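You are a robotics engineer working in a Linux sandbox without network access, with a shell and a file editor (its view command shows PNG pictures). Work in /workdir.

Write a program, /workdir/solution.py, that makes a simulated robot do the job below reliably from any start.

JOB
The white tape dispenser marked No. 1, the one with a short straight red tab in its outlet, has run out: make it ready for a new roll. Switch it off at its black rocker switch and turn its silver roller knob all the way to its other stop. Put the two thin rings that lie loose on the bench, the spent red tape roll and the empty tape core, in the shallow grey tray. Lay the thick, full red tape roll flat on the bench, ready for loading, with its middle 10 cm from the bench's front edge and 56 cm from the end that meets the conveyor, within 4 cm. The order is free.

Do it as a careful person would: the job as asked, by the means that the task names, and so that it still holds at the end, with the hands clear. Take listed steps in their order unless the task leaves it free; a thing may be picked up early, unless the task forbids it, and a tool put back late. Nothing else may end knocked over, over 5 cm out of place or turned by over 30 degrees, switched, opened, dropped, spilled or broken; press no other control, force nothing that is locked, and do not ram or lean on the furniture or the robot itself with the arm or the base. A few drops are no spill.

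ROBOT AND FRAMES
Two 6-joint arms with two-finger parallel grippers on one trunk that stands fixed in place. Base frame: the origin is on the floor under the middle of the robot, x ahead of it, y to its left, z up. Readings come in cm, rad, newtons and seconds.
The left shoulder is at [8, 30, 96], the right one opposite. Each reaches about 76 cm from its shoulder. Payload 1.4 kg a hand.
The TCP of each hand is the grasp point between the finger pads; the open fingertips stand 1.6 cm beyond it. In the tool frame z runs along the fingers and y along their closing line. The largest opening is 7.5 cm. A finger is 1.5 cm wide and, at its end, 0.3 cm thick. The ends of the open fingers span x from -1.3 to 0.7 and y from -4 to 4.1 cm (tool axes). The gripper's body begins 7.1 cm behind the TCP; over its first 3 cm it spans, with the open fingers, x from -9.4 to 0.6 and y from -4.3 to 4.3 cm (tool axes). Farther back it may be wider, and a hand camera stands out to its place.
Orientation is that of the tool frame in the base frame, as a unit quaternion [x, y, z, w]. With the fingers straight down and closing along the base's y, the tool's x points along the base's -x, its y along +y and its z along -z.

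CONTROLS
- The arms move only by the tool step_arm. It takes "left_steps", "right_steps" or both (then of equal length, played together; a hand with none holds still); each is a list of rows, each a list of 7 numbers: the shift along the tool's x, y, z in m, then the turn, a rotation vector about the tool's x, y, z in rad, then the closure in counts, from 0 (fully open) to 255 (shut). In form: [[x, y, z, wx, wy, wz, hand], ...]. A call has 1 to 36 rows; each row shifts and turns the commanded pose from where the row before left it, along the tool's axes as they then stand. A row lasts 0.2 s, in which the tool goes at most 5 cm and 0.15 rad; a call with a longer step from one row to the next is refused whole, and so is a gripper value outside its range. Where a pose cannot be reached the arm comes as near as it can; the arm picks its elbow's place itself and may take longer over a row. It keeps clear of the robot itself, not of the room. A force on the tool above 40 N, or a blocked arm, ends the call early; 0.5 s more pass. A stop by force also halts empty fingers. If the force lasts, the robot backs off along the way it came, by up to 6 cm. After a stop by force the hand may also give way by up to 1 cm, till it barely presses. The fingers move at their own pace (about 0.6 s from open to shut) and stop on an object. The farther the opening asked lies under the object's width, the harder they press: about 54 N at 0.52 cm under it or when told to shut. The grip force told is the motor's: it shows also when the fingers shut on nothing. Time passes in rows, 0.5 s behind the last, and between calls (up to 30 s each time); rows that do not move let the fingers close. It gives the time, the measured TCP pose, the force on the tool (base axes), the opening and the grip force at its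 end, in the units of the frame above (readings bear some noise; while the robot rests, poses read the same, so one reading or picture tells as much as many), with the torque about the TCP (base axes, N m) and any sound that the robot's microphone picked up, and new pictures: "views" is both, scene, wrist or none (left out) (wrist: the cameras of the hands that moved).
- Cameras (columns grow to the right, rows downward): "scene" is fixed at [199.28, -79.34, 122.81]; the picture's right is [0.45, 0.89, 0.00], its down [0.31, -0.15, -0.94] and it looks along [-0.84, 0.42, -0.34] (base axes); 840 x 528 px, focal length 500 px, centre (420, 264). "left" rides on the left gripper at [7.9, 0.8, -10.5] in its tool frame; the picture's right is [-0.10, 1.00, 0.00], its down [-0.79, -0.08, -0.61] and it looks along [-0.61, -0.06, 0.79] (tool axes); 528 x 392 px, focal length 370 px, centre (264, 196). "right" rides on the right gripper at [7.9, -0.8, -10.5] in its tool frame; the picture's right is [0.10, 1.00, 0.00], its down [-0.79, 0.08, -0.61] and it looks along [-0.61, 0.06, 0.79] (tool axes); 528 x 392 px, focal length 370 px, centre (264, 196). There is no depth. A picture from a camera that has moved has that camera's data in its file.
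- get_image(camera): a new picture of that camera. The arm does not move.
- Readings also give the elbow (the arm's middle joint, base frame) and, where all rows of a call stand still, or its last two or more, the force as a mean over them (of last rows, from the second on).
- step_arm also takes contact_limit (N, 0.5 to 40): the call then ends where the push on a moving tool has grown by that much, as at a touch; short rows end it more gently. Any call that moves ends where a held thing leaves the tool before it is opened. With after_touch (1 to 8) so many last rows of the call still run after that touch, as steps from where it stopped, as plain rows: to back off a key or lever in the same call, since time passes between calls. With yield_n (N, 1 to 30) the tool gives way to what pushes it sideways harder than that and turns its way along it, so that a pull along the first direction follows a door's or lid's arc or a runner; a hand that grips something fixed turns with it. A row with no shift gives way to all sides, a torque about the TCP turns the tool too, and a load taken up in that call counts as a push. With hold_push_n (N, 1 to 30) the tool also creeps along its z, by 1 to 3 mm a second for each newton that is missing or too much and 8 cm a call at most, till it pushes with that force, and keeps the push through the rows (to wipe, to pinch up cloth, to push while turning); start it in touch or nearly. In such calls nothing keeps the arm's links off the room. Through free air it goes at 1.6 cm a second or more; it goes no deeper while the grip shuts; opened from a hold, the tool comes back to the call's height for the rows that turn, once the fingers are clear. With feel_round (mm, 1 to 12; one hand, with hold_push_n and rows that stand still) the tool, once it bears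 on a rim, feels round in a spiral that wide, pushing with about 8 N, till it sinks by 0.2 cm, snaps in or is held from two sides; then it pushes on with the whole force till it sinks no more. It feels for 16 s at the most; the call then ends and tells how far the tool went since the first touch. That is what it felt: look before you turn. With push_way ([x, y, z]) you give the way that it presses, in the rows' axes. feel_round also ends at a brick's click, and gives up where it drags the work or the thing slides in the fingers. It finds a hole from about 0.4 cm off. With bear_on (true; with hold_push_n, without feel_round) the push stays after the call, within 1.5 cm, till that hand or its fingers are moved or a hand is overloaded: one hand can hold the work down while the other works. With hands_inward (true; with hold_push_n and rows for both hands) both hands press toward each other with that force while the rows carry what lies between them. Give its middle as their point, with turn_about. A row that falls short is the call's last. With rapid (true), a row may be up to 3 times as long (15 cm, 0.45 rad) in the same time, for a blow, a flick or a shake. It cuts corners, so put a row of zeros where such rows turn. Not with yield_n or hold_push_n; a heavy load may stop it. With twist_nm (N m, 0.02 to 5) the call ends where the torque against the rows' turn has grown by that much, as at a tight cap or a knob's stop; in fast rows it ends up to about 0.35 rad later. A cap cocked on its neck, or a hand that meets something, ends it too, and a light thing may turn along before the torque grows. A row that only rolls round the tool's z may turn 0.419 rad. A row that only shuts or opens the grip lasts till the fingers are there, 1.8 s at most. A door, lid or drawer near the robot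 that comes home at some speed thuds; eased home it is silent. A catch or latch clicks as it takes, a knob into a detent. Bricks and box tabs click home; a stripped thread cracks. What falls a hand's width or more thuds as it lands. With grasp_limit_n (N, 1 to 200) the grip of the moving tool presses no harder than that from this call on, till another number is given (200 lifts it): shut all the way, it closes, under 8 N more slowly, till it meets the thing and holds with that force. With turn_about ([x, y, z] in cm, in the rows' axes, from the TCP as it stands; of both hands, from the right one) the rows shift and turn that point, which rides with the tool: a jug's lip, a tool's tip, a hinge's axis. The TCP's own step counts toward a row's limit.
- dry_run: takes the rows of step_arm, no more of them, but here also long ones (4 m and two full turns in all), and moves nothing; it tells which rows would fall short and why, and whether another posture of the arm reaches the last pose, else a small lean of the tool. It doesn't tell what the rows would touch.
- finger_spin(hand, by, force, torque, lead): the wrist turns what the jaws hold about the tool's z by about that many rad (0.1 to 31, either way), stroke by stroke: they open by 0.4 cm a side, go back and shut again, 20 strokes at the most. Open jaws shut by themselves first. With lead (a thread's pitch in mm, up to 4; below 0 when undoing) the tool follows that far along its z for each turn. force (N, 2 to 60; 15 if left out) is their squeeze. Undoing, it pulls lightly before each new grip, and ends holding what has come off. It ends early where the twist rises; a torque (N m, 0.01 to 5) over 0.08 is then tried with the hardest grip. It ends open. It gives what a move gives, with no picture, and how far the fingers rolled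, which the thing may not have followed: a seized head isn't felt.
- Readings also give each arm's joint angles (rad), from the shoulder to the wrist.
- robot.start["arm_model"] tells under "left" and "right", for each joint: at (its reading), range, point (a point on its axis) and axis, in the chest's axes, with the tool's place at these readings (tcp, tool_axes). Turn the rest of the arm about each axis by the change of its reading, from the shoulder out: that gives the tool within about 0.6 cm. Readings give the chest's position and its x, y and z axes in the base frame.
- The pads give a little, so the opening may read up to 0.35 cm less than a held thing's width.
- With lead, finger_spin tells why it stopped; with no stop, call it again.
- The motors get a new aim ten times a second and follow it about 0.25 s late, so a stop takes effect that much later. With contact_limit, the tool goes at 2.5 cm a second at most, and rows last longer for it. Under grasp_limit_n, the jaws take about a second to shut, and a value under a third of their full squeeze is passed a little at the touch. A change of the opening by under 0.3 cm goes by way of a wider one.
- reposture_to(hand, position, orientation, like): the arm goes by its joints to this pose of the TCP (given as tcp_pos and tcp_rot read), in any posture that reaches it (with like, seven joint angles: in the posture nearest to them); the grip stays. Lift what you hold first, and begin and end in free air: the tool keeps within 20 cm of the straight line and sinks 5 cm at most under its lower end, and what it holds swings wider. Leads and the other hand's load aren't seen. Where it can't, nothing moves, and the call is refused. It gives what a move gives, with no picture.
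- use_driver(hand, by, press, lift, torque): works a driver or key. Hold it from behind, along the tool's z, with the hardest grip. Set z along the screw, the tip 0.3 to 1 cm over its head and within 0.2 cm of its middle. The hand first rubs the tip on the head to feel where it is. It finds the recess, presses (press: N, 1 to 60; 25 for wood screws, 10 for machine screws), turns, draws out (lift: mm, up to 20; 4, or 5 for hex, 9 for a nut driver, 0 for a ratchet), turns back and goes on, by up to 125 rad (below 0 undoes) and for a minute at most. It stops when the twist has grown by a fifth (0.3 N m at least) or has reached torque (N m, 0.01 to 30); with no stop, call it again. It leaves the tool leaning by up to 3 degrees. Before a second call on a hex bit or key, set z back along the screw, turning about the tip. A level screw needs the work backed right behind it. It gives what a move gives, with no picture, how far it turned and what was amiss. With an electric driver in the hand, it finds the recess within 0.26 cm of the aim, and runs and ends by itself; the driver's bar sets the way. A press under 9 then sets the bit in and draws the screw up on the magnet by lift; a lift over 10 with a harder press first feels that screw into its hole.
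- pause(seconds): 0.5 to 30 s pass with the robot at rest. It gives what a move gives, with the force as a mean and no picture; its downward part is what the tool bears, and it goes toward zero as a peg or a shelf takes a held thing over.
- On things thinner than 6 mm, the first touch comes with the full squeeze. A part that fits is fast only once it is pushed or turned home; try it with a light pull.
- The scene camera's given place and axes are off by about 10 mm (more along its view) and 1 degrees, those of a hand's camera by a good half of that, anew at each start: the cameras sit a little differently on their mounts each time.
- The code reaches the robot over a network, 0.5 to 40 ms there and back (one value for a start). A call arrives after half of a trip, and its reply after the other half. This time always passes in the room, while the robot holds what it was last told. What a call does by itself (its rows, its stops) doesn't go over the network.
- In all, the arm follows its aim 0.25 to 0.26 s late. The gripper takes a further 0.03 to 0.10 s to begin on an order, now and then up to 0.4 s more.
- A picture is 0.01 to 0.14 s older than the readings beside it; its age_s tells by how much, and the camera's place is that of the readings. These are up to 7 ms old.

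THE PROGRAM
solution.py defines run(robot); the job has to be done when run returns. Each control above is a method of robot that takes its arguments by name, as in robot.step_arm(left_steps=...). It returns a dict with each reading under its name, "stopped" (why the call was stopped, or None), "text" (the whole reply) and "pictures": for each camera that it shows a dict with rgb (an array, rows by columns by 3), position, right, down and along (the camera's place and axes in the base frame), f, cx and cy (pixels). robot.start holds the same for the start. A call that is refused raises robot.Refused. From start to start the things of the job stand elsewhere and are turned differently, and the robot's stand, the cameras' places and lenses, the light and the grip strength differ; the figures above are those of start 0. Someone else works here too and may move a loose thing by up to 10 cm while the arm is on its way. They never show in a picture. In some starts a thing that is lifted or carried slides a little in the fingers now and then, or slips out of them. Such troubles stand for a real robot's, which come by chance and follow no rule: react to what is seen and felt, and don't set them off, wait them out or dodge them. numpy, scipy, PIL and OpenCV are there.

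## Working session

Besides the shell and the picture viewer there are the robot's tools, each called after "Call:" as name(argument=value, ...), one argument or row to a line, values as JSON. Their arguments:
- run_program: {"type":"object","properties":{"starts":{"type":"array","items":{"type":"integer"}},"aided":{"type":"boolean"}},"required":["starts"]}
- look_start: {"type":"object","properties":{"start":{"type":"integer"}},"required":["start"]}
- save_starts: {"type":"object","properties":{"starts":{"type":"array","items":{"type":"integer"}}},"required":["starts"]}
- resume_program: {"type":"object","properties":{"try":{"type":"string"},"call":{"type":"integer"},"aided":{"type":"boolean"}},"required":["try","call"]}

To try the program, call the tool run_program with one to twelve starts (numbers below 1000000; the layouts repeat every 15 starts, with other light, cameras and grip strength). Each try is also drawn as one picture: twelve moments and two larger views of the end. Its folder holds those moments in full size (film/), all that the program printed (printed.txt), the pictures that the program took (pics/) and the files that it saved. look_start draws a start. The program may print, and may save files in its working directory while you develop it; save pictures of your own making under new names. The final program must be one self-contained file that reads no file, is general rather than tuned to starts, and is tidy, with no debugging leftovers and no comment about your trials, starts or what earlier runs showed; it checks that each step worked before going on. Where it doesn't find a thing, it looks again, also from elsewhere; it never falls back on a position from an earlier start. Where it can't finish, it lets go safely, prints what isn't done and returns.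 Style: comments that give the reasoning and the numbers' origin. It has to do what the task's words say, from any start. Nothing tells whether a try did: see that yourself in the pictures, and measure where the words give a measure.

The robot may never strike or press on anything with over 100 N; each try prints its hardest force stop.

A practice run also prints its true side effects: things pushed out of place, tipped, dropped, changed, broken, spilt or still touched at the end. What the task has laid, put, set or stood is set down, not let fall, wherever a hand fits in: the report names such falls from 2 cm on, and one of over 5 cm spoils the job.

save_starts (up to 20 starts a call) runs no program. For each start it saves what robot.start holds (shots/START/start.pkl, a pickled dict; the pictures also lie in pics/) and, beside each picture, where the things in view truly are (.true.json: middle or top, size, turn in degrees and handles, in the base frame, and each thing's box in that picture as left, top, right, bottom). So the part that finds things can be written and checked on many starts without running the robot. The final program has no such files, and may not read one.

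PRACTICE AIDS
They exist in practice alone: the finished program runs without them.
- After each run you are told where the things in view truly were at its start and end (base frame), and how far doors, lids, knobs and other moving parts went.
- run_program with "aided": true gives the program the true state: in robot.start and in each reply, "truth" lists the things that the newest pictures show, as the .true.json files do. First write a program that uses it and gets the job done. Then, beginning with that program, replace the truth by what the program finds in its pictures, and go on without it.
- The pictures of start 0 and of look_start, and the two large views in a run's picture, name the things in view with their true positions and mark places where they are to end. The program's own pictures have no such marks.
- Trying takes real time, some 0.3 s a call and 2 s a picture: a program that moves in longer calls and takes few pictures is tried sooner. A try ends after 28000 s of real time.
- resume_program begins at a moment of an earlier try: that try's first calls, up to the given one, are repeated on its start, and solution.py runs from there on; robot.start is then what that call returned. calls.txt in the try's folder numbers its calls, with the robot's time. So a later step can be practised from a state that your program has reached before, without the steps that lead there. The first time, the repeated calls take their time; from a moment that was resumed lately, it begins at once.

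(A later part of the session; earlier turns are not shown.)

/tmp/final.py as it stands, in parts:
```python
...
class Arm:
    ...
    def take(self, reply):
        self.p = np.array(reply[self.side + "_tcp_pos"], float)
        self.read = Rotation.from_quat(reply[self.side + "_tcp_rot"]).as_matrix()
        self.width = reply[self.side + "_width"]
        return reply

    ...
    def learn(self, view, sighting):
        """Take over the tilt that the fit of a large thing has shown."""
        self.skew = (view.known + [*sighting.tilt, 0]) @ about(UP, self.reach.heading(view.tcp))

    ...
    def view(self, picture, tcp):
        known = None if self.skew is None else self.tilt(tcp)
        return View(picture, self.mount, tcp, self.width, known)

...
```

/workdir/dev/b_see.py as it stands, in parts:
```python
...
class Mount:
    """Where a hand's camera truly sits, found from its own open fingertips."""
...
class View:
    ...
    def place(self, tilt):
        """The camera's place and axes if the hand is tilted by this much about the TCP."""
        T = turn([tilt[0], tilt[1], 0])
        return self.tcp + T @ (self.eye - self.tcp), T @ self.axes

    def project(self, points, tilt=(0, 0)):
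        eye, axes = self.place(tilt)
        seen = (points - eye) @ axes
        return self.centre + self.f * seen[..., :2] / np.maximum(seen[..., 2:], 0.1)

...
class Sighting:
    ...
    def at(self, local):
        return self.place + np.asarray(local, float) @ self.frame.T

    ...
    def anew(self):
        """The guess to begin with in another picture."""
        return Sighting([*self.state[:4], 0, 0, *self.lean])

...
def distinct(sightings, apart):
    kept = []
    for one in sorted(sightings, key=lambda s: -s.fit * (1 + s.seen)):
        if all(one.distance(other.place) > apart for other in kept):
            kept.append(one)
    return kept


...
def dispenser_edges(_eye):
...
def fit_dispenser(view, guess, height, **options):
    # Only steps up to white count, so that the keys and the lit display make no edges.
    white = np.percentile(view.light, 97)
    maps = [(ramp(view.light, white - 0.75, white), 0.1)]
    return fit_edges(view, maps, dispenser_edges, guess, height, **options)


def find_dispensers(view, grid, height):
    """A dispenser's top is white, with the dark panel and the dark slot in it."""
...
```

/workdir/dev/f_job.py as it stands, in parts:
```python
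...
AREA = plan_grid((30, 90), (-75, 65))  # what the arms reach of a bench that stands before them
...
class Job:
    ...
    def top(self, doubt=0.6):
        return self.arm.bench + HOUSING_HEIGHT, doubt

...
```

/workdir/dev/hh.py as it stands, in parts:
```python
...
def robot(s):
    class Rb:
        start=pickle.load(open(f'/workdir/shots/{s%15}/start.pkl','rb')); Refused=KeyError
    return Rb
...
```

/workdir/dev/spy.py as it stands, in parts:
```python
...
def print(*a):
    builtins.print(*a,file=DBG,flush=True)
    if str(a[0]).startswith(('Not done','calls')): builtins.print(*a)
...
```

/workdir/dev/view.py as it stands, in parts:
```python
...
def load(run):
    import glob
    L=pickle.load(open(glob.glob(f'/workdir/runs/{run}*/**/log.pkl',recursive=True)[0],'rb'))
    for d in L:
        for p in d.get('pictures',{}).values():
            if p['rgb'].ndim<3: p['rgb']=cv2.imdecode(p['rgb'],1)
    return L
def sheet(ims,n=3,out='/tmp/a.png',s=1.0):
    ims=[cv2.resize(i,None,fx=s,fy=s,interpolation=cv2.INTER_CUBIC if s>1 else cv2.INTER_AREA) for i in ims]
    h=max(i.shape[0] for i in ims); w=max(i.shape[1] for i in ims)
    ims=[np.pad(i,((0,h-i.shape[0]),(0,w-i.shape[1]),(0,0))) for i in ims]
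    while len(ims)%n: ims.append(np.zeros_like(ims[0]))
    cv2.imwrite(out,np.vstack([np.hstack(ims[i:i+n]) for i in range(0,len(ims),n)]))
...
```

```bash
cd /workdir/dev; cat b_see.py
```

```text
# ----------------------------------------------------------------------------------------------
# Seeing. The hand's place is read to a few mm, but its attitude only to some degrees. So each
# thing is fitted by its known shape together with the tilt of the hand about the TCP, which
# gives its place relative to the fingers in a truly level frame.
# ----------------------------------------------------------------------------------------------

# The fingertip that the cameras see as the end of each finger's outline (tool x, z); it lies
# half a finger's thickness outside the pad.
TIP = np.array([0.45, 0.0, 1.5])
# Outlines of the two open fingers in the right camera (the left one sees them mirrored): the
# tip's mean pixel, then rows below the tip with the left and right border in pixels.
FINGER_ROWS = [0, 2, 6, 12, 20, 30, 60, 100, 150, 260]
FINGER_OUTLINES = [
    ((161, 153), [-2.5, -4.1, -7.5, -12.2, -18.6, -26.8, -59, -108, -175, -330],
     [2.5, 4.1, 5.1, 5.5, 5.8, 5.4, 2.1, -3.6, -11, -25]),
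    ((364, 170), [-2.5, -4.1, -5.6, -7.5, -9.8, -10.6, -11.1, -10.6, -9.6, -8],
     [2.5, 4.1, 7.1, 11.6, 17.1, 24.2, 51, 93, 150, 280])]
# The hand cameras on their grippers, from the robot's description (right hand; left mirrored).
CAMERA_PLACE = np.array([7.9, -0.8, -10.5])
CAMERA_AXES = np.array([[0.1, 0.995, 0.0], [-0.788, 0.079, -0.61], [-0.607, 0.061, 0.792]]).T


def finger_polygon(index, tip):
    _, left, right = FINGER_OUTLINES[index]
    outline = np.vstack([np.column_stack([left, FINGER_ROWS]),
                         np.column_stack([right, FINGER_ROWS])[::-1]])
    return outline + tip


def draw(shape, polygons):
    """An antialiased mask of polygons given in pixel-corner coordinates."""
    canvas = np.zeros((4 * shape[0], 4 * shape[1]), np.uint8)
    for polygon in polygons:
        cv2.fillPoly(canvas, [np.round(4 * np.asarray(polygon) - 0.5).astype(np.int32)], 255)
    return cv2.resize(canvas, shape[::-1], interpolation=cv2.INTER_AREA).astype(np.float32) / 255


def peak_offset(before, top, after):
    return np.clip(0.5 * (before - after) / np.minimum(before - 2 * top + after, -1e-9), -0.5, 0.5)


class Mount:
    """Where a hand's camera truly sits, found from its own open fingertips."""

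    def __init__(self, side, pictures):
        self.mirrored = side == "left"
        backdrop = np.mean([self.not_finger(p["rgb"]) for p in pictures], 0)
        backdrop = np.minimum(backdrop / 0.6, 1).astype(np.float32)
        if self.mirrored:
            backdrop = backdrop[:, ::-1].copy()
        self.shape, self.f = backdrop.shape, pictures[0]["f"]
        self.centre = np.array([pictures[0]["cx"], pictures[0]["cy"]])
        self.tips, matches = zip(*(self.find_tip(backdrop, i) for i in (0, 1)))
        self.match = min(matches)

        def misfit(shift):
            return np.concatenate([(self.tip_pixel(i, 7.5, shift) - self.tips[i]) for i in (0, 1)])
        self.offset = least_squares(misfit, np.zeros(3)).x
        self.shift = self.offset * [-1 if self.mirrored else 1, 1, 1]

    @staticmethod
    def not_finger(rgb):
        """The fingers are dark and colourless; what lies behind them changes between views."""
        image = cv2.GaussianBlur(rgb.astype(np.float32), (0, 0), 0.6)
        grey = image.mean(2)
        colour = np.ptp(image, axis=2) / (grey + 20)
        return np.clip(np.maximum((colour - 0.12) / 0.2, (grey - 115) / 60), 0, 1)

    @staticmethod
    def find_tip(backdrop, index):
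        # The mount is off by up to 2 cm, which moves a tip by up to 55 pixels.
        u, v = FINGER_OUTLINES[index][0]
        template = 1 - draw((36, 48), [finger_polygon(index, (24, 12))])
        score = cv2.matchTemplate(backdrop[v - 67:v + 79, u - 79:u + 79], template,
                                  cv2.TM_CCOEFF_NORMED)
        row, col = np.add(np.unravel_index(score[1:-1, 1:-1].argmax(), (109, 109)), 1)
        tip = np.array([u - 55 + col + peak_offset(*score[row, col - 1:col + 2]),
                        v - 55 + row + peak_offset(*score[row - 1:row + 2, col])])
        return tip, score[row, col]

    def tip_pixel(self, index, opening, offset):
        tip = TIP + [0, (2 * index - 1) * (opening / 2 + 0.15), 0]
        seen = (tip - CAMERA_PLACE) @ CAMERA_AXES - offset
        return self.centre + self.f * seen[:2] / seen[2]

    def clear(self, opening):
        """The pixels that the fingers leave free at this opening."""
        polygons = []
        for index in (0, 1):
            polygon = finger_polygon(index, self.tip_pixel(index, opening, self.offset))
            # The finger's root is nearer to the camera and so travels farther in the picture.
            depth = (polygon[:, 1] - polygon[0, 1]) / 150
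            inward = (1 - 2 * index) * (7.5 - opening) * 6 * depth
            polygons += [polygon, polygon + np.outer(inward, [1, 0])]
        hidden = cv2.dilate(draw(self.shape, polygons), np.ones((11, 11))) > 0.1
        hidden[335:] = True  # the gripper's rail
        return ~hidden[:, ::-1] if self.mirrored else ~hidden


class View:
    """One picture of a hand's camera, with the maps that the finders work on.

    known is the error of the hand's attitude as far as it has been seen, or None; the finders
    look for the rest of the tilt.
    """

    def __init__(self, picture, mount, tcp, opening, known=None):
        self.axes = np.array([picture["right"], picture["down"], picture["along"]], float).T
        self.eye = np.array(picture["position"]) + self.axes @ mount.shift
        self.f, self.centre = picture["f"], np.array([picture["cx"], picture["cy"]])
        self.tcp = np.array(tcp, float)
        self.known, self.doubt = np.zeros(3), 0.07  # the attitude is off by 2 to 6 degrees
        if known is not None:
            self.straighten(known)
        self.tray = None
        self.clear = mount.clear(opening).astype(np.float32)
        self.rgb = picture["rgb"]  #DBG
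        image = cv2.GaussianBlur(picture["rgb"].astype(np.float32), (0, 0), 0.7)
        red, green, blue = cv2.split(image)
        grey = (red + green + blue) / 3
        # Ratios, since the exposure changes from view to view.
        self.light = np.log(green + 25)
        self.red = (red - green) / (grey + 25)
        self.red_light = np.log(red + 25)

    def straighten(self, known):
        """About 1.5 degrees change with the posture and so stay in doubt."""
        T = turn(known) @ turn(-self.known)
        self.eye, self.axes = self.tcp + T @ (self.eye - self.tcp), T @ self.axes
        self.known, self.doubt = known, 0.025

    def without_red(self):
        """The same view with the rings left out, since they may lie over other things."""
        view = copy.copy(self)
        view.clear, view.tray = self.clear * (cv2.dilate(self.red, np.ones((9, 9))) < 0.1), None
        return view

    def place(self, tilt):
        """The camera's place and axes if the hand is tilted by this much about the TCP."""
        T = turn([tilt[0], tilt[1], 0])
        return self.tcp + T @ (self.eye - self.tcp), T @ self.axes

    def project(self, points, tilt=(0, 0)):
        eye, axes = self.place(tilt)
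        seen = (points - eye) @ axes
        return self.centre + self.f * seen[..., :2] / np.maximum(seen[..., 2:], 0.1)

    @staticmethod
    def sample(image, pixels):
        flat = (pixels.reshape(len(pixels), -1, 2) - 0.5).astype(np.float32)
        values = cv2.remap(image, np.clip(flat, -9, 9999), None, cv2.INTER_LINEAR)
        return values.reshape(pixels.shape[:-1])

    def read(self, image, points, tilt=(0, 0)):
        """The map's values at these places, and whether each is in sight."""
        pixels = self.project(points, tilt)
        free = (self.sample(self.clear, pixels) > 0.99) & ~self.screened(points)
        return self.sample(image, pixels), free

    def screened(self, points):
        """Whether a wall of the tray stands between the camera and these low places."""
        if self.tray is None:
            return np.zeros(points.shape[:-1], bool)
        start, eye = self.tray.local(points), self.tray.local(self.eye)
        at_rim = start + (eye - start) * (TRAY_HEIGHT - start[..., 2:]) / (eye[2] - start[..., 2:])
        inside, through = (np.all(np.abs(p[..., :2]) < TRAY_RIM - 0.4, -1) for p in (start, at_rim))
        return (inside != through) & (start[..., 2] < TRAY_HEIGHT)


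class Sighting:
    """A thing's place and turn, the tilt of the hand that saw it, and how well its edges fit.

    The state of a ring that lies or leans on another thing has two more numbers, its own tilt.
    """

    def __init__(self, state, fit=0.0, seen=0.0):
        self.state = np.array(state, float)
        self.place, self.yaw = self.state[:3], self.state[3]
        self.tilt, self.lean = self.state[4:6], self.state[6:]
        self.fit, self.seen = fit, seen

    @property
    def flat(self):
        return not len(self.lean)

    @property
    def frame(self):
        return turn([0, 0, self.yaw] if self.flat else [*self.lean, 0])

    def at(self, local):
        return self.place + np.asarray(local, float) @ self.frame.T

    def local(self, points):
        return (points - self.place) @ self.frame

    def anew(self):
        """The guess to begin with in another picture."""
        return Sighting([*self.state[:4], 0, 0, *self.lean])

    def distance(self, place):
        return np.linalg.norm((self.place - place)[:2])


def line(start, end, side, channel, count):
    """Edge points: place, direction, the way to the side where the map is higher, and map."""
    start, end = np.array(start, float), np.array(end, float)
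    points = start + np.linspace(0, 1, count)[:, None] * (end - start)
    return np.hstack([points, np.tile([*unit(end - start), *side, channel], (count, 1))])


def arc(radius, height, angles, outward, channel):
    out = level(angles)
    return np.hstack([radius * out + height * UP, level(angles + np.pi / 2), outward * out,
                      np.full((len(out), 1), channel)])


def fit_edges(view, maps, model, guess, height, reaches=(10, 7, 5, 3, 3), spread=20.0):
    """Move a model till its edges lie on those of the picture.

    maps are (image, least step) pairs; model(eye) lists the edges seen from eye; height is the
    thing's expected z and how far that may be off; spread tells the same of the guessed place.
    """
    now = guess
    for reach in reaches:
        edges = model(now.local(view.place(now.tilt)[0]))
        points = edges[:, :3]
        pixels, ahead, aside = (view.project(now.at(points + 0.01 * way), now.tilt)
                                for way in (0, edges[:, 3:6], edges[:, 6:9]))
        normal = unit(ahead - pixels + 1e-9)[:, ::-1] * [1, -1]
        normal *= np.sign(np.sum(normal * (aside - pixels), 1))[:, None]
        steps = np.arange(-reach - 2, reach + 3)
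        probes = pixels[:, None] + normal[:, None] * steps[:, None]
        profile = np.zeros(probes.shape[:2])
        for channel, (image, least) in enumerate(maps):
            profile += (edges[:, 9:] == channel) * view.sample(image, probes) / least
        free = view.sample(view.clear, probes) > 0.99
        slope = (profile[:, 2:] - profile[:, :-2]) * free[:, 2:] * free[:, :-2]
        crest = (slope[:, 1:-1] >= slope[:, :-2]) & (slope[:, 1:-1] >= slope[:, 2:])
        strength = np.sqrt(np.maximum(slope[:, 1:-1], 0)) * crest
        best = np.argmax(strength * np.exp(-0.7 * (steps[2:-2] / reach) ** 2), 1)
        rows = np.arange(len(best))
        offset = steps[best + 2] + peak_offset(*(slope[rows, best + k] for k in (0, 1, 2)))
        in_sight = free[:, reach:reach + 5].all(1) & ~view.screened(now.at(points))
        found = in_sight & (strength[rows, best] > 1)
        if found.sum() < 12:
            return Sighting(now.state)
        targets, normal = (pixels + normal * offset[:, None])[found], normal[found]

        def gaps(state):
            trial = Sighting(state)
            return np.sum((view.project(trial.at(points[found]), trial.tilt) - targets) * normal, 1)

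        def misfit(state):
            # Errors along one edge go together, so its points count for less than their number.
            gap = gaps(state) / (0.2 * reach)
            return np.concatenate([0.6 * np.sign(gap) * np.sqrt(np.log1p(gap ** 2)),
                                   state[4:6] / view.doubt, [(state[2] - height[0]) / height[1]],
                                   (state - guess.state)[:2] / spread,
                                   (state - now.state)[[0, 1, 3]] / [8, 8, 0.5],
                                   (state - now.state)[6:] / 0.5])
        state = least_squares(misfit, now.state, max_nfev=15,
                              x_scale=[1] * 3 + [0.05] * len(now.state[3:])).x
        now = Sighting(state, np.sum(np.abs(gaps(state)) < 1.6) / in_sight.sum(), in_sight.mean())
    return now


CELL = 0.5  # cm a pixel of the plan views


def plan_grid(x_range, y_range):
    return np.stack(np.meshgrid(np.arange(*x_range, CELL), np.arange(*y_range, CELL), [0.0],
                                indexing="ij"), -1)[:, :, 0]


def sweep(view, image, heights, grid, templates, apart, most):
    """The best places for a template in the picture laid out as a plan.

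    templates are (yaw, zones); a zone is (mask, weight) and scores the mean of the map on its
    part in sight. With two heights the map has to be high at both, as on an upright body.
    """
    top = np.full(grid.shape[:2], -9.0)
    how = np.zeros(grid.shape[:2] + (3,))
    tilts = (-view.doubt, 0, view.doubt) if view.doubt > 0.03 else (0,)
    for tilt in itertools.product(tilts, repeat=2):
        layers, free = zip(*(view.read(image, grid + z * UP, tilt) for z in heights))
        free = np.all(free, 0).astype(np.float32)
        plan = np.min(layers, 0) * free
        for yaw, zones in templates:
            score = 0
            for mask, weight in zones:
                kernel = (mask / mask.sum()).astype(np.float32)
                share, total = (cv2.filter2D(m, -1, kernel, borderType=cv2.BORDER_CONSTANT)
                                for m in (free, plan))
                # What is out of sight counts as a little evidence for nothing in particular.
                score = score + weight * (total + 0.4 * 0.25 * (1 - share)) / (0.25 + 0.75 * share)
            better = score > top
            top[better], how[better] = score[better], (yaw, *tilt)
    guesses = []
    for _ in range(most):
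        at = np.unravel_index(top.argmax(), top.shape)
        if top[at] < 0.3:
            break
        guesses.append(Sighting([*grid[at][:2], heights[0], *how[at]], top[at]))
        top[np.linalg.norm(grid - grid[at], axis=-1) < apart] = -9
    return guesses


def template_axes(radius, yaw=0.0):
    x, y, _ = np.moveaxis(plan_grid((-radius, radius + CELL), (-radius, radius + CELL))
                          @ about(UP, yaw), -1, 0)
    return x, y


def ramp(image, low, high):
    return np.clip((image - low) / (high - low), 0, 1)


# Rings (cm). All are wound on the usual 3 inch core and are as high as the tape is wide.
BORE, RING_HEIGHT = 3.8, 2.0
THIN, THICK = 4.22, 6.25  # outer radius of the two thin rings and of the full roll


class Ring(Sighting):
    def __init__(self, outer, *sighting):
        super().__init__(*sighting)
        self.outer, self.wall = outer, outer - BORE


def ring_edges(outer):
    def model(eye):
        angles = np.linspace(0, 2 * np.pi, 60, endpoint=False)
        facing = level(angles) @ eye
        outside, inside = angles[facing > outer + 1.5], angles[facing < BORE - 1.5]
        # The foot of the inner wall shows only where the ray to it passes through the hole.
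        foot = BORE * level(inside)
        through = np.linalg.norm((foot + (eye - foot) * RING_HEIGHT / eye[2])[:, :2], axis=1)
        return np.vstack([arc(outer, RING_HEIGHT, angles[facing < outer], -1, 2),
                          arc(BORE, RING_HEIGHT, angles[facing > BORE], 1, 2),
                          arc(outer, 0, outside, -1, 0),
                          arc(BORE, 0, inside[through < BORE - 0.5], 1, 0),
                          arc(outer, RING_HEIGHT, outside, -1, 1),
                          arc(BORE, RING_HEIGHT, inside, 1, 1)])
    return model


def fit_ring(view, outer, guess, height, **options):
    """A ring's walls are redder than bench and tray. Its top is lighter than its walls, and
    redder or (where it burns out to white) lighter than what lies behind it."""
    red = np.minimum(view.red, 0.2)
    maps = [(red, 0.03), (view.light, 0.08), (red + 0.5 * view.red_light, 0.03)]
    seen = fit_edges(view, maps, ring_edges(outer), guess, height, **options)
    return Ring(outer, seen.state, seen.fit, seen.seen)


def reddish(view):
    """Spread a little, since a thin ring's top edge is nearly white."""
    return cv2.dilate(ramp(view.red, 0.04, 0.14), np.ones((5, 5)))


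def find_flat_rings(view, outer, grid, height):
    radius = np.hypot(*template_axes(9))
    zones = [((radius > BORE - 0.1) & (radius < outer + 0.1), 1.0), (radius < 2.0, -0.6),
             (np.abs(radius - outer - 2.2) < 0.3, -0.6)]
    rings, middle = [], height[0] + RING_HEIGHT / 2
    for guess in sweep(view, reddish(view), [middle], grid, [(0, zones)], 3, 5):
        guess.state[2] = height[0]
        ring = fit_ring(view, outer, guess, height, reaches=(14, 10, 7, 5, 3, 3))
        # The model of the one size fits up to 0.7 of the edges of a ring of the other.
        if ring.fit > 0.75 and ring.seen > 0.35 and ring.place[2] < height[0] + 2.2:
            rings.append(ring)
    return distinct(rings, 5)


def leaning_guesses(view, outer, grid, floor, most):
    """Poses, leaning from the floor or lying on ring or rim, that are red with no red round them."""
    red = reddish(view)
    plan, free = view.read(red, grid + (floor + 3) * UP)
    places = grid[::2, ::2][cv2.blur(plan * free, (17, 17))[::2, ::2] > 0.06] + floor * UP
    circle = level(np.linspace(0, 2 * np.pi, 16, endpoint=False))
    body = np.vstack([(outer - 0.2) * circle + 0.3 * UP, (BORE + 0.2) * circle + 1.7 * UP])
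    rays = unit(places + 3 * UP - view.eye)
    aside = unit(np.cross(rays, UP))
    across = circle[:, :2] @ np.stack([aside, np.cross(rays, aside)], 1)
    poses = [(0 * UP, RING_HEIGHT), (0 * UP, TRAY_HEIGHT)]
    poses += [(angle * axis, outer * np.sin(angle)) for angle in np.radians(np.arange(6, 91, 12))
              for axis in circle[::2 if angle < 0.4 else 1]]

    def redness(points):
        values, free = view.read(red, points)
        return np.where(free, values, 0.4).mean(1)
    guesses = []
    for lean, z in poses if len(places) else ():
        frame = turn(lean)
        middles, axial = (places + z * UP + frame[:, 2])[:, None], np.abs(across @ frame[:, 2:])
        outline = outer * np.sqrt(1 - axial ** 2) + axial * RING_HEIGHT / 2
        facing = -rays @ frame[:, 2]  # the bore is seen through from a cosine of 0.5 on
        score = (redness(places[:, None] + z * UP + body @ frame.T)
                 - 0.6 * redness(middles + across * (outline + 1.2))
                 - 0.4 * redness(middles + 0.8 * across[:, ::4]) * (facing > 0.5)) * (facing > 0.15)
        if score.max() > 0.3:
            guesses.append(Sighting([*places[score.argmax()] + z * UP, 0, 0, 0, *lean[:2]],
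                                    score.max()))
    return sorted(guesses, key=lambda guess: -guess.fit)[:most]


def find_leaning_rings(view, outer, grid, height):
    """A ring that has slipped out of the fingers may lean on the tray or on another ring."""
    rings, floor = [], height[0]
    for guess in leaning_guesses(view, outer, grid, floor, 12):
        ring = fit_ring(view, outer, guess, (guess.place[2], 2.0), reaches=(14, 10, 7, 5, 3, 3))
        lowest = ring.place[2] - outer * np.hypot(*ring.frame[2, :2]) - floor
        if ring.fit > 0.7 and ring.seen > 0.5 and -1.5 < lowest < TRAY_HEIGHT + 1.5:
            lies = np.linalg.norm(ring.lean) < 0.1 and lowest < 1.0
            rings.append(Ring(outer, ring.state[:6], ring.fit, ring.seen) if lies else ring)
    return distinct(rings, 5)


def distinct(sightings, apart):
    kept = []
    for one in sorted(sightings, key=lambda s: -s.fit * (1 + s.seen)):
        if all(one.distance(other.place) > apart for other in kept):
            kept.append(one)
    return kept


# The dispenser (cm), measured on pictures of it: the origin is on its top under the rocker's
# middle, x runs to its back and y to its left.
PANEL = (-1.3, 11.5, 1.7)        # the dark key panel: front, back, half width
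HOUSING = (-2.4, 19.25, -2.7, 11.0)  # front, back, right, left
SLOT = (2.5, 3.3, 8.45)          # the reel's slot: front, right, left
HOUSING_HEIGHT = 15.4


def dispenser_edges(_eye):
    front, back, half = PANEL
    return np.vstack([
        line((front, -half + 0.3, 0), (front, half - 0.3, 0), (-1, 0, 0), 0, 16),
        line((back, -half + 0.3, 0), (back, half - 0.3, 0), (1, 0, 0), 0, 10),
        line((front + 0.3, -half, 0), (back - 0.3, -half, 0), (0, -1, 0), 0, 30),
        line((front + 0.3, half, 0), (back - 0.3, half, 0), (0, 1, 0), 0, 30),
        line((SLOT[0] + 1, SLOT[1], 0), (17, SLOT[1], 0), (0, -1, 0), 0, 16),
        line((SLOT[0] + 1, SLOT[2], 0), (17, SLOT[2], 0), (0, 1, 0), 0, 16),
        line((SLOT[0], SLOT[1] + 0.5, 0), (SLOT[0], SLOT[2] - 0.5, 0), (-1, 0, 0), 0, 12),
        line((HOUSING[1], -1.5, 0), (HOUSING[1], 2, 0), (-1, 0, 0), 0, 8),
        line((0, HOUSING[3], 0), (17, HOUSING[3], 0), (0, -1, 0), 0, 10)])


def fit_dispenser(view, guess, height, **options):
    # Only steps up to white count, so that the keys and the lit display make no edges.
    white = np.percentile(view.light, 97)
    maps = [(ramp(view.light, white - 0.75, white), 0.1)]
    return fit_edges(view, maps, dispenser_edges, guess, height, **options)


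def find_dispensers(view, grid, height):
    """A dispenser's top is white, with the dark panel and the dark slot in it."""
    templates = []
    for yaw in np.radians(np.arange(-42, 43, 6)):
        x, y = template_axes(22, yaw)
        panel = (x > PANEL[0]) & (x < PANEL[1]) & (np.abs(y) < PANEL[2])
        slot = (x > SLOT[0]) & (x < HOUSING[1]) & (y > SLOT[1]) & (y < SLOT[2])
        top = (x > HOUSING[0]) & (x < HOUSING[1]) & (y > HOUSING[2]) & (y < HOUSING[3])
        templates.append((yaw, [(top & ~panel & ~slot, 1.0), (panel, -0.6), (slot, -0.4)]))
    white = np.percentile(view.light, 97)
    bright = ramp(view.light, white - 0.55, white - 0.2) * ramp(view.red, -0.2, -0.08)
    found = [fit_dispenser(view, guess, height)
             for guess in sweep(view, bright, [height[0]], grid, templates, 4, 4)]
    return distinct([d for d in found if d.fit > 0.78 and d.seen > 0.45], 8)


# The tray (cm): half length and half width at the rim and at the foot, and its height.
TRAY_RIM, TRAY_FOOT, TRAY_HEIGHT = np.array([13.5, 10.0]), np.array([12.7, 9.2]), 5.0


def tray_edges(eye):
    edges = []
    for axis, sign in ((0, -1), (0, 1), (1, -1), (1, 1)):
        out, along = sign * np.eye(3)[axis], np.eye(3)[1 - axis]

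        def edge(half, z, channel):
            middle, run = out * half[axis] + z * UP, along * (half[1 - axis] - 2.5)
            return line(middle - run, middle + run, -out, channel, 22)
        wall = out * TRAY_HEIGHT - UP * (TRAY_RIM - TRAY_FOOT)[axis]
        if (eye - out * TRAY_FOOT[axis]) @ unit(wall) > 1.5:
            edges += [edge(TRAY_FOOT, 0, 0), edge(TRAY_RIM, TRAY_HEIGHT, 1)]
        else:
            edges.append(edge(TRAY_RIM, TRAY_HEIGHT, 0))
    return np.vstack(edges)


def fit_tray(view, guess, height, **options):
    """The tray is less green than the bench, and its rim is lighter than its outer wall."""
    maps = [(np.minimum(view.red, 0), 0.04), (view.light, 0.08)]
    return fit_edges(view, maps, tray_edges, guess, height, **options)


def find_tray(view, grid, height, last=None, seen=0.4):
    """A corner alone fits crosswise too, so a tray that was seen before may not have turned far."""
    view, templates = view.without_red(), []
    for yaw in np.radians(np.arange(-90, 90, 10)):
        x, y = template_axes(20, yaw)
        beyond = np.maximum(np.abs(x) - TRAY_RIM[0], np.abs(y) - TRAY_RIM[1])
        templates.append((yaw, [(beyond < -3, 0.4), ((beyond < -0.5) & (beyond > -3), 0.6),
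                                ((beyond > 0.5) & (beyond < 2.5), -1.0)]))
    grey = ramp(view.red, -0.2, -0.12) * ramp(-view.red, -0.12, -0.04)
    guesses = sweep(view, grey, [height[0], height[0] + TRAY_HEIGHT], grid, templates, 4, 4)
    found = [fit_tray(view, guess, height, reaches=(20, 14, 10, 7, 5, 3, 3))
             for guess in guesses + ([] if last is None else [last.anew()])]
    return distinct([t for t in found if t.fit > 0.82 and t.seen > seen
                     and (last is None or abs(np.cos(t.yaw - last.yaw)) > 0.7)], 99)


def tray_shows_at(view, tray):
    """From just over the tray only a stretch of its rim shows: green outside it, none inside."""
    x, y = template_axes(16)
    beyond = np.maximum(np.abs(x) - TRAY_RIM[0], np.abs(y) - TRAY_RIM[1])

    def green_cells(margin):
        red, free = view.read(view.red, tray.at(np.dstack([x, y, 0 * x + TRAY_HEIGHT + margin / 2])))
        return np.sum(free & (red < -0.16) & (beyond < margin))
    print("   tray cells", green_cells(-1.3), green_cells(1.3))  #DBG
    return green_cells(-1.3) < 5 and green_cells(1.3) > 25
```

```bash
cd /workdir/dev; python view.py 018_start53 '(7|8|9|10|11|51)swit' 3 1; cat c_arm.py; cat hh.py
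```

```text
# ----------------------------------------------------------------------------------------------
# Moving.
# ----------------------------------------------------------------------------------------------

class Trouble(Exception):
    """A step did not work out."""


OPEN = 7.5           # cm, the largest opening
LIFT = 7.5           # cm: over the tray's wall, with room for the joints' lag
BENCH_HEIGHT = 78.0  # cm, a standard bench; the things that are fitted on it give the measure


class Arm:
    """One arm with its gripper and camera. Attitudes are true ones: read, plus the tilt seen."""

    def __init__(self, robot, side):
        self.robot, self.side = robot, side
        self.reach = Reach(robot.start, side)
        self.closure = 0
        self.mount = None
        self.skew = None  # the error of the hand's attitude; it turns round with the shoulder
        self.bench = BENCH_HEIGHT  # each hand reads heights up to 1 cm off, so each has its own
        self.tried = []  # the attitudes of pinches that have come to nothing
        self.take(robot.start)

    def take(self, reply):
        self.p = np.array(reply[self.side + "_tcp_pos"], float)
        self.read = Rotation.from_quat(reply[self.side + "_tcp_rot"]).as_matrix()
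        self.width = reply[self.side + "_width"]
        self.force = np.array(reply[self.side + "_force"], float)  #DBG
        return reply

    def tilt(self, p):
        return about(UP, self.reach.heading(p)) @ (np.zeros(3) if self.skew is None else self.skew)

    def learn(self, view, sighting):
        """Take over the tilt that the fit of a large thing has shown."""
        self.skew = (view.known + [*sighting.tilt, 0]) @ about(UP, self.reach.heading(view.tcp))

    @property
    def R(self):
        return turn(self.tilt(self.p)) @ self.read

    @property
    def tip(self):
        return self.p + self.R @ TIP

    def room(self, p, R):
        return self.reach.room(p, turn(-self.tilt(p)) @ R)

    def facing(self, p, lean, swing=0.0):
        """The attitude that leans this much away from the shoulder, with level jaws."""
        return tool_frame(self.reach.heading(np.asarray(p, float)) + swing, lean)

    def within_reach(self, p, R):
        """The place drawn toward the shoulder (or, if too near, away) till the arm reaches it."""
        shifts = np.append(np.arange(0, -20, -0.5), np.arange(0, 10, 0.5))
        places = p + np.outer(shifts, level(self.reach.heading(p)))
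        return places[np.argmax(np.minimum(self.room(places, R), 0.8))]

    def way_up(self, p, R, up=UP):
        """Straight up, but drawing in where the reach, which shrinks with height, runs short."""
        draw = np.clip(2.0 - self.room(p + LIFT * up, R), 0, 3) / LIFT
        return up - np.expand_dims(draw, -1) * level(self.reach.heading(p))

    def rise(self, height, **options):
        p = self.p + height * self.way_up(self.p, self.R)
        self.go(self.within_reach(p, self.R), **options)

    def poses(self, waypoints, step, spin):
        """Straight lines through the waypoints; the wrist's joints turn evenly on the way."""
        places, frames = [self.p], [self.read]
        for p, R in waypoints:
            a = self.reach.angles(places[-1], frames[-1])
            b = self.reach.angles(p, turn(-self.tilt(p)) @ R)
            count = max(np.linalg.norm(p - places[-1]) / step, np.abs(b - a).sum() / spin, 1)
            share = np.linspace(0, 1, int(np.ceil(count)) + 1)[1:, None]
            frames += list(tool_frame(*(a + share * (b - a)).T))
            places += list(places[-1] + share * (p - places[-1]))
        return np.array(places), np.array(frames)

    def play(self, rows, **options):
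        """Run rows of any number; tell whether they ran to their end."""
        for first in range(0, len(rows), 36):
            steps = [[*map(float, row), self.closure] for row in rows[first:first + 36]]
            reply = self.take(self.robot.step_arm(**{self.side + "_steps": steps}, **options))
            if reply["stopped"]:
                print("   stop:", reply["stopped"][:110], self.tip, self.force)  #DBG
                return False
        return True

    def follow(self, waypoints, step=3.0, **options):
        """The rows are steps from the measured pose, so the joints' sag does not add up."""
        places, frames = self.poses(waypoints, step, spin=0.14)
        rows = [[*(p1 - p0) @ R0 / 100, *turn_of(R0.T @ R1)]
                for p0, p1, R0, R1 in zip(places, places[1:], frames, frames[1:])]
        if self.reach.room(places, frames).min() < 0: print("   room", self.reach.room(places, frames).min())  #DBG
        return self.play(rows, **options)

    def go(self, p, R=None, within=None, **options):
        """Move through free air. A joint that turns back lags by up to 2 cm at the tool, which
        is made up for till the hand is within the given distance."""
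        R = self.R if R is None else R
        for _ in range(3):
            if not self.follow([(p, R)], **options):
                raise Trouble(f"the {self.side} arm was stopped on its way")
            if within is None or np.linalg.norm(self.p - p) < within:
                return

    def feel(self, p, R, step=0.5):
        """Go slowly to where there may be a touch.

        Friction swings the force reading by some 20 N, so the stop is only a safeguard. What
        keeps a touch light is the arm's give, about 1 cm for 9 N.
        """
        self.follow([(p, R)], step, contact_limit=25)

    def lower(self, p, R):
        """Gives how far the hand stays above the place; a second go tells a touch from lag."""
        self.feel(p, R)
        if self.p[2] - p[2] > 0.8:
            self.feel(p, R)
        return self.p[2] - p[2]

    def jaws(self, opening, **options):
        self.closure = int(round(255 * np.clip(1 - opening / OPEN, 0, 1)))
        self.play([np.zeros(6)], **options)

    def picture(self):
        """A row of standing still lets the arm come to rest before the picture is taken."""
        steps = {self.side + "_steps": [[0.0] * 6 + [self.closure]]}
        return self.take(self.robot.step_arm(**steps, views="wrist"))["pictures"][self.side]

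    def view(self, picture, tcp):
        known = None if self.skew is None else self.tilt(tcp)
        return View(picture, self.mount, tcp, self.width, known)

    def look(self):
        return self.view(self.picture(), self.p)
from h import *
from view import load
import collections
exec(open('/workdir/dev/c_arm.py').read()+open('/workdir/dev/d_plan.py').read()+open('/workdir/dev/f_job.py').read())
def rings(): return ''
def show(P): return f'[f{P.flip} p{np.degrees(P.pitch):.0f} a{np.degrees(P.azimuth):.0f} s{np.degrees(P.slant):.0f}]'
np.set_printoptions(legacy='1.25')
def robot(s):
    class Rb:
        start=pickle.load(open(f'/workdir/shots/{s%15}/start.pkl','rb')); Refused=KeyError
    return Rb
def replay(run):
    """job with the left arm calibrated from the run's first three views; list of (d, view, truth)"""
    import io,contextlib
    L=load(run); s=int(run.split('start')[1]); J=Job(robot(s)); A=J.arm=J.left
    T={}; out=[]
    ds=[]
    for d in L:
        for t in d.get('truth',[]): T[t['name']]=t
        if 'left' in d['pictures'] and d['call']!='start': ds.append((d,dict(T)))
    A.mount=Mount('left',[d['pictures']['left'] for d,_ in ds[:3]])
    def V(d): A.take(d); return A.view(d['pictures']['left'],A.p)
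    c=T['first tape dispenser']['centre']; b=c[0]+44.7,c[1]+13.9; J.front_points=[np.array([b[0]-54,y,78.]) for y in (-23,-52,-54)]; J.inward=level(0.)
    vs=[V(d) for d,_ in ds[:3]]
    with contextlib.redirect_stdout(io.StringIO()): J.find_tray_in(vs); J.square_up(vs)
    return J,V,ds
def tr(T,n,z=78): return Sighting([*T[n]['centre'][:2],z,np.radians(T[n]['yaw']+90) if n=='waste tray' else 0,0,0])
```

View /tmp/a.png

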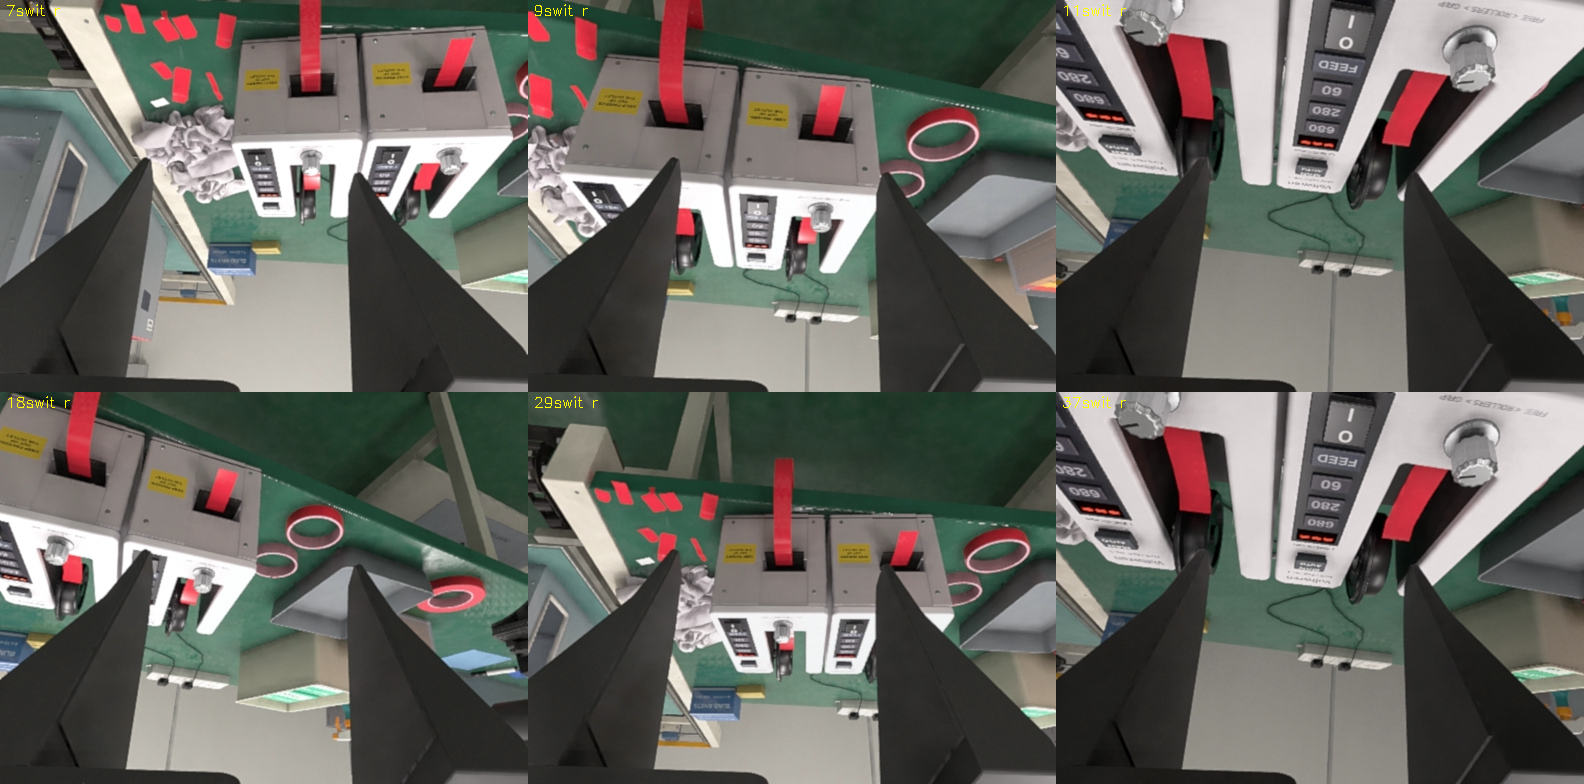

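```bash
cd /workdir/dev; cat h.py; head -5 ../runs/018_start53/dbg.txt; cat > t30.py <<'E'
from hh import *
L=load('018_start53'); J=Job(robot(53)); A=J.right
ds=[d for d in L if 'right' in d['pictures'] and d['call']!='start']
print([d['tag'] for d in ds[:8]])
A.mount=Mount('right',[d['pictures']['right'] for d in ds[:3]])
print(A.mount.offset,A.mount.match,A.mount.tips,A.mount.f)
def V(d): A.take(d); return A.view(d['pictures']['right'],A.p)
found=[]
ims=[]
def draw_model(v,s):
    im=cv2.resize(v.rgb[:,:,::-1],None,fx=1.5,fy=1.5)
    for u in v.project(s.at(dispenser_edges(0)[:,:3]),s.tilt): cv2.circle(im,tuple(int(x) for x in u*1.5),1,(0,255,0),-1)
    return im
for d in ds[:3]:
    v=V(d); seen=find_dispensers(v,AREA,J.top(1.5))
    if seen: A.learn(v,seen[0])
    print([(s.state,s.fit) for s in seen],A.skew); found=distinct(found+seen,8)
D=max(found,key=lambda s:s.place[1])
v=V(ds[3]); s=fit_dispenser(v,D.anew(),J.top(1.5),reaches=(16,10,7,5,3,3)); print(s.state,s.fit); ims.append(draw_model(v,s))
v=V(ds[4]); ims.append(draw_model(v,D.anew()))
s=fit_dispenser(v,D.anew(),J.top(),reaches=(20,14,10,7,5,3,3)); print(s.state,s.fit); ims.append(draw_model(v,s))
for r in ((40,30,20,14,10,7,5,3,3),(30,20,20,14,14,10,7,5,3,3)):
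  s=fit_dispenser(v,D.anew(),J.top(),reaches=r); print(s.state,s.fit)
ims.append(draw_model(v,s))
from view import sheet
sheet(ims,2)
E
python t30.py
```

```text
exec(open('/workdir/dev/a_geom.py').read()+open('/workdir/dev/b_see.py').read()+open('/workdir/dev/b2_see.py').read())
from data import *
from view import sheet
import time
def views(L,side,nm=3):
    ds=[d for d in L if side in d.get('pictures',{})]
    m=Mount(side,[d['pictures'][side] for d in ds[:nm]])
    return m,[(d,View(d['pictures'][side],m,d[side+'_tcp_pos'],d[side+'_width'])) for d in ds]
def overlay(v,items,tag):
    im=v.rgb[:,:,::-1].copy()
    im[v.clear==0]//=2
    for s,model in items:
        e=model(s.local(v.place(s.tilt)[0]))
        for u in v.project(s.at(e[:,:3]),s.tilt):
            if np.abs(u).max()<2000: cv2.circle(im,tuple(np.round(u-.5).astype(int).tolist()),1,(255,255,0),-1)
    cv2.putText(im,tag,(5,15),0,.5,(0,255,255),1)
    return im
np.set_printoptions(precision=2,suppress=True,linewidth=150)
== switch_off
   mount right [ 0.41 -0.27  0.5 ] 0.8758162
   tab [ 57.02 -21.78  93.12   0.09  -0.     0.01] 0.9726027397260274 0.0
   front 0.35 [ 53.94 -16.56  78.  ] [ 1.   -0.05  0.  ]
   disp [ 56.97 -22.29  93.26   0.08   0.01   0.01] 0.41 0.86 tip [0.03 0.03 7.57] 
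['3swit', '5swit', '7swit', '9swit', '11swit', '16swit', '18swit', '20swit']
[ 0.41 -0.27  0.5 ] 0.87492514 (array([146.46, 157.68]), array([358.51, 173.12])) 369.9
[(array([ 58.25, -36.55,  93.49,   0.08,  -0.  ,  -0.  ]), 0.9594594594594594), (array([ 58.77, -22.09,  92.27,   0.08,  -0.  ,   0.01]), 1.0)] [-0. -0.  0.]
[(array([ 56.31, -21.92,  93.71,   0.09,  -0.  ,  -0.  ]), 0.9438202247191011), (array([ 57.11, -35.79,  93.88,   0.08,  -0.  ,  -0.  ]), 0.8602150537634409)] [-0.01 -0.    0.  ]
[(array([ 58.52, -36.24,  93.5 ,   0.08,  -0.  ,   0.  ]), 0.9642857142857143), (array([ 58.12, -22.15,  93.08,   0.08,  -0.02,  -0.01]), 0.9541284403669725)] [-0.01 -0.    0.  ]
[ 57.02 -21.78  93.12   0.09  -0.     0.01] 0.9726027397260274
[ 56.97 -22.29  93.26   0.08   0.01   0.01] 0.40625
[ 56.65 -21.01  93.42   0.08  -0.01   0.01] 0.9596774193548387
[ 56.65 -21.01  93.42   0.08  -0.01   0.01] 0.9596774193548387
```

View /tmp/a.png

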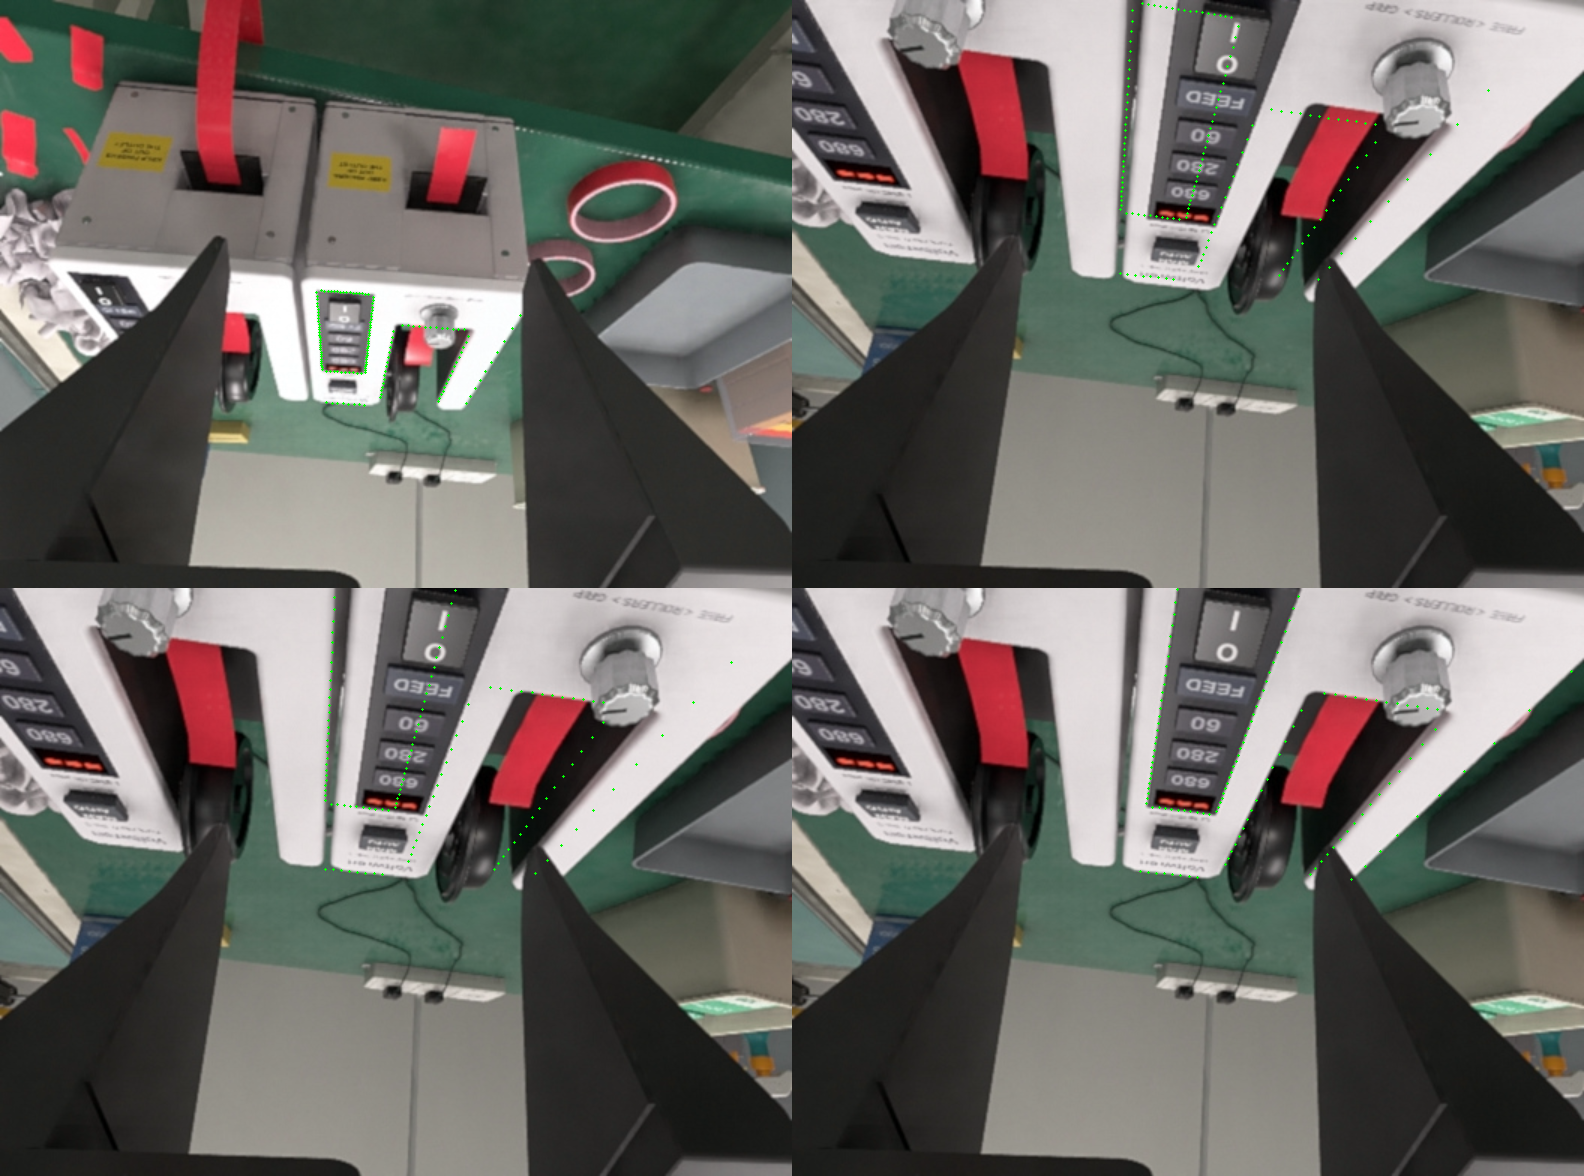

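```bash
cd /workdir/dev; sed -n '/lay_roll/,$p' ../runs/018_start57/dbg.txt | cut -c1-230 | head -50;  python view.py 018_start57 '(1[567].)lay_' 3 1
```

```text
== lay_roll
   pinch left 0.2 0.5 [f-1 p40 a250 s0]
   ring [57.99 34.49 79.69] [] 0.85 0.81 tip [49.09 31.97 89.99] [f-1 p40 a250 s0] #155 
   pinch left 0.2 0.5 [f-1 p40 a250 s0]
   ring [58.61 34.13 79.73] [] 0.93 0.93 tip [51.55 31.49 85.86] [f-1 p40 a250 s0] #157 
   down [0.48 0.02 0.03] [0.5 0.1 2.6]
   shut [ 0.42  0.03 -0.03] [-2.1  0.1  1.4] 2.55
   stop: stopped in row 1 (left hand): the held thing left the tool; the commanded pose is now the measured one [56.87 29.42 85.77] [-0.3 -0.3  0.1]
TROUBLE the left arm was stopped on its way #165 
== lay_roll
   survey 3 flat [64.98 12.81 78.81]1.00/0.91 [60.43 12.33 79.69]0.88/1.00 [71.14 15.52 79.48]0.81/0.49 [56.21 34.15 80.28]0.94/1.00 -0.01 #175 
   pinch left 0.4 0.8 [f-1 p40 a200 s0]
   ring [55.42 36.08 80.84] [] 0.29 0.79 tip [48.9  39.64 90.21] [f-1 p40 a200 s0] #178 
TROUBLE a ring is not where it was #178 
== lay_roll
   survey 3 flat [64.98 12.8  78.82]1.00/0.90 [60.5  12.26 79.65]0.90/1.00 [71.62 15.47 79.41]0.87/0.52 [56.16 33.83 80.25]0.93/1.00 -0.01 #188 
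   pinch left 0.4 0.8 [f-1 p40 a200 s0]
   ring [56.03 34.65 80.23] [] 0.25 0.81 tip [48.72 39.26 89.76] [f-1 p40 a200 s0] #191 
TROUBLE a ring is not where it was #191 
== lay_roll
   survey 3 flat [64.97 12.76 78.81]1.00/0.89 [60.26 12.14 79.7 ]0.89/1.00 [71.44 15.46 79.37]0.87/0.58 [56.19 33.89 80.28]0.93/1.00 -0.01 #201 
   pinch left 0.4 0.9 [f-1 p40 a200 s0]
   ring [56.13 35.45 80.68] [] 0.27 0.78 tip [49.11 39.2  90.06] [f-1 p40 a200 s0] #204 
TROUBLE a ring is not where it was #204 
== lay_roll
   survey 3 flat [65.01 12.82 78.82]1.00/0.90 [60.9  12.58 79.58]0.85/1.00 [71.48 15.52 79.46]0.85/0.52 [56.25 33.84 80.25]0.91/1.00 -0.01 #214 
   pinch left 0.4 0.8 [f-1 p40 a200 s0]
   ring [55.58 35.7  81.07] [] 0.28 0.78 tip [48.7  39.47 90.28] [f-1 p40 a200 s0] #217 
TROUBLE a ring is not where it was #217 
== lay_roll
   survey 3 flat [64.99 12.78 78.82]1.00/0.89 [60.86 12.19 79.74]0.90/1.00 [71.39 15.64 79.44]0.92/0.55 [56.05 33.86 80.32]0.92/1.00 -0.01 #227 
   pinch left 0.4 0.8 [f-1 p40 a200 s0]
   ring [55.63 35.87 81.09] [] 0.29 0.78 tip [48.8  39.02 90.04] [f-1 p40 a200 s0] #230 
TROUBLE a ring is not where it was #230 
== clear_rings
   survey 3 flat [64.99 12.82 78.82]1.00/0.90 [60.32 12.41 79.88]0.98/1.00 [71.42 15.58 79.46]0.99/0.59 [56.16 33.91 80.24]0.92/1.00 -0.01 #240 
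== park
Not done: laying the full roll ready (a ring is not where it was).
calls 242 time 436.2 real 468 cpu 107
```

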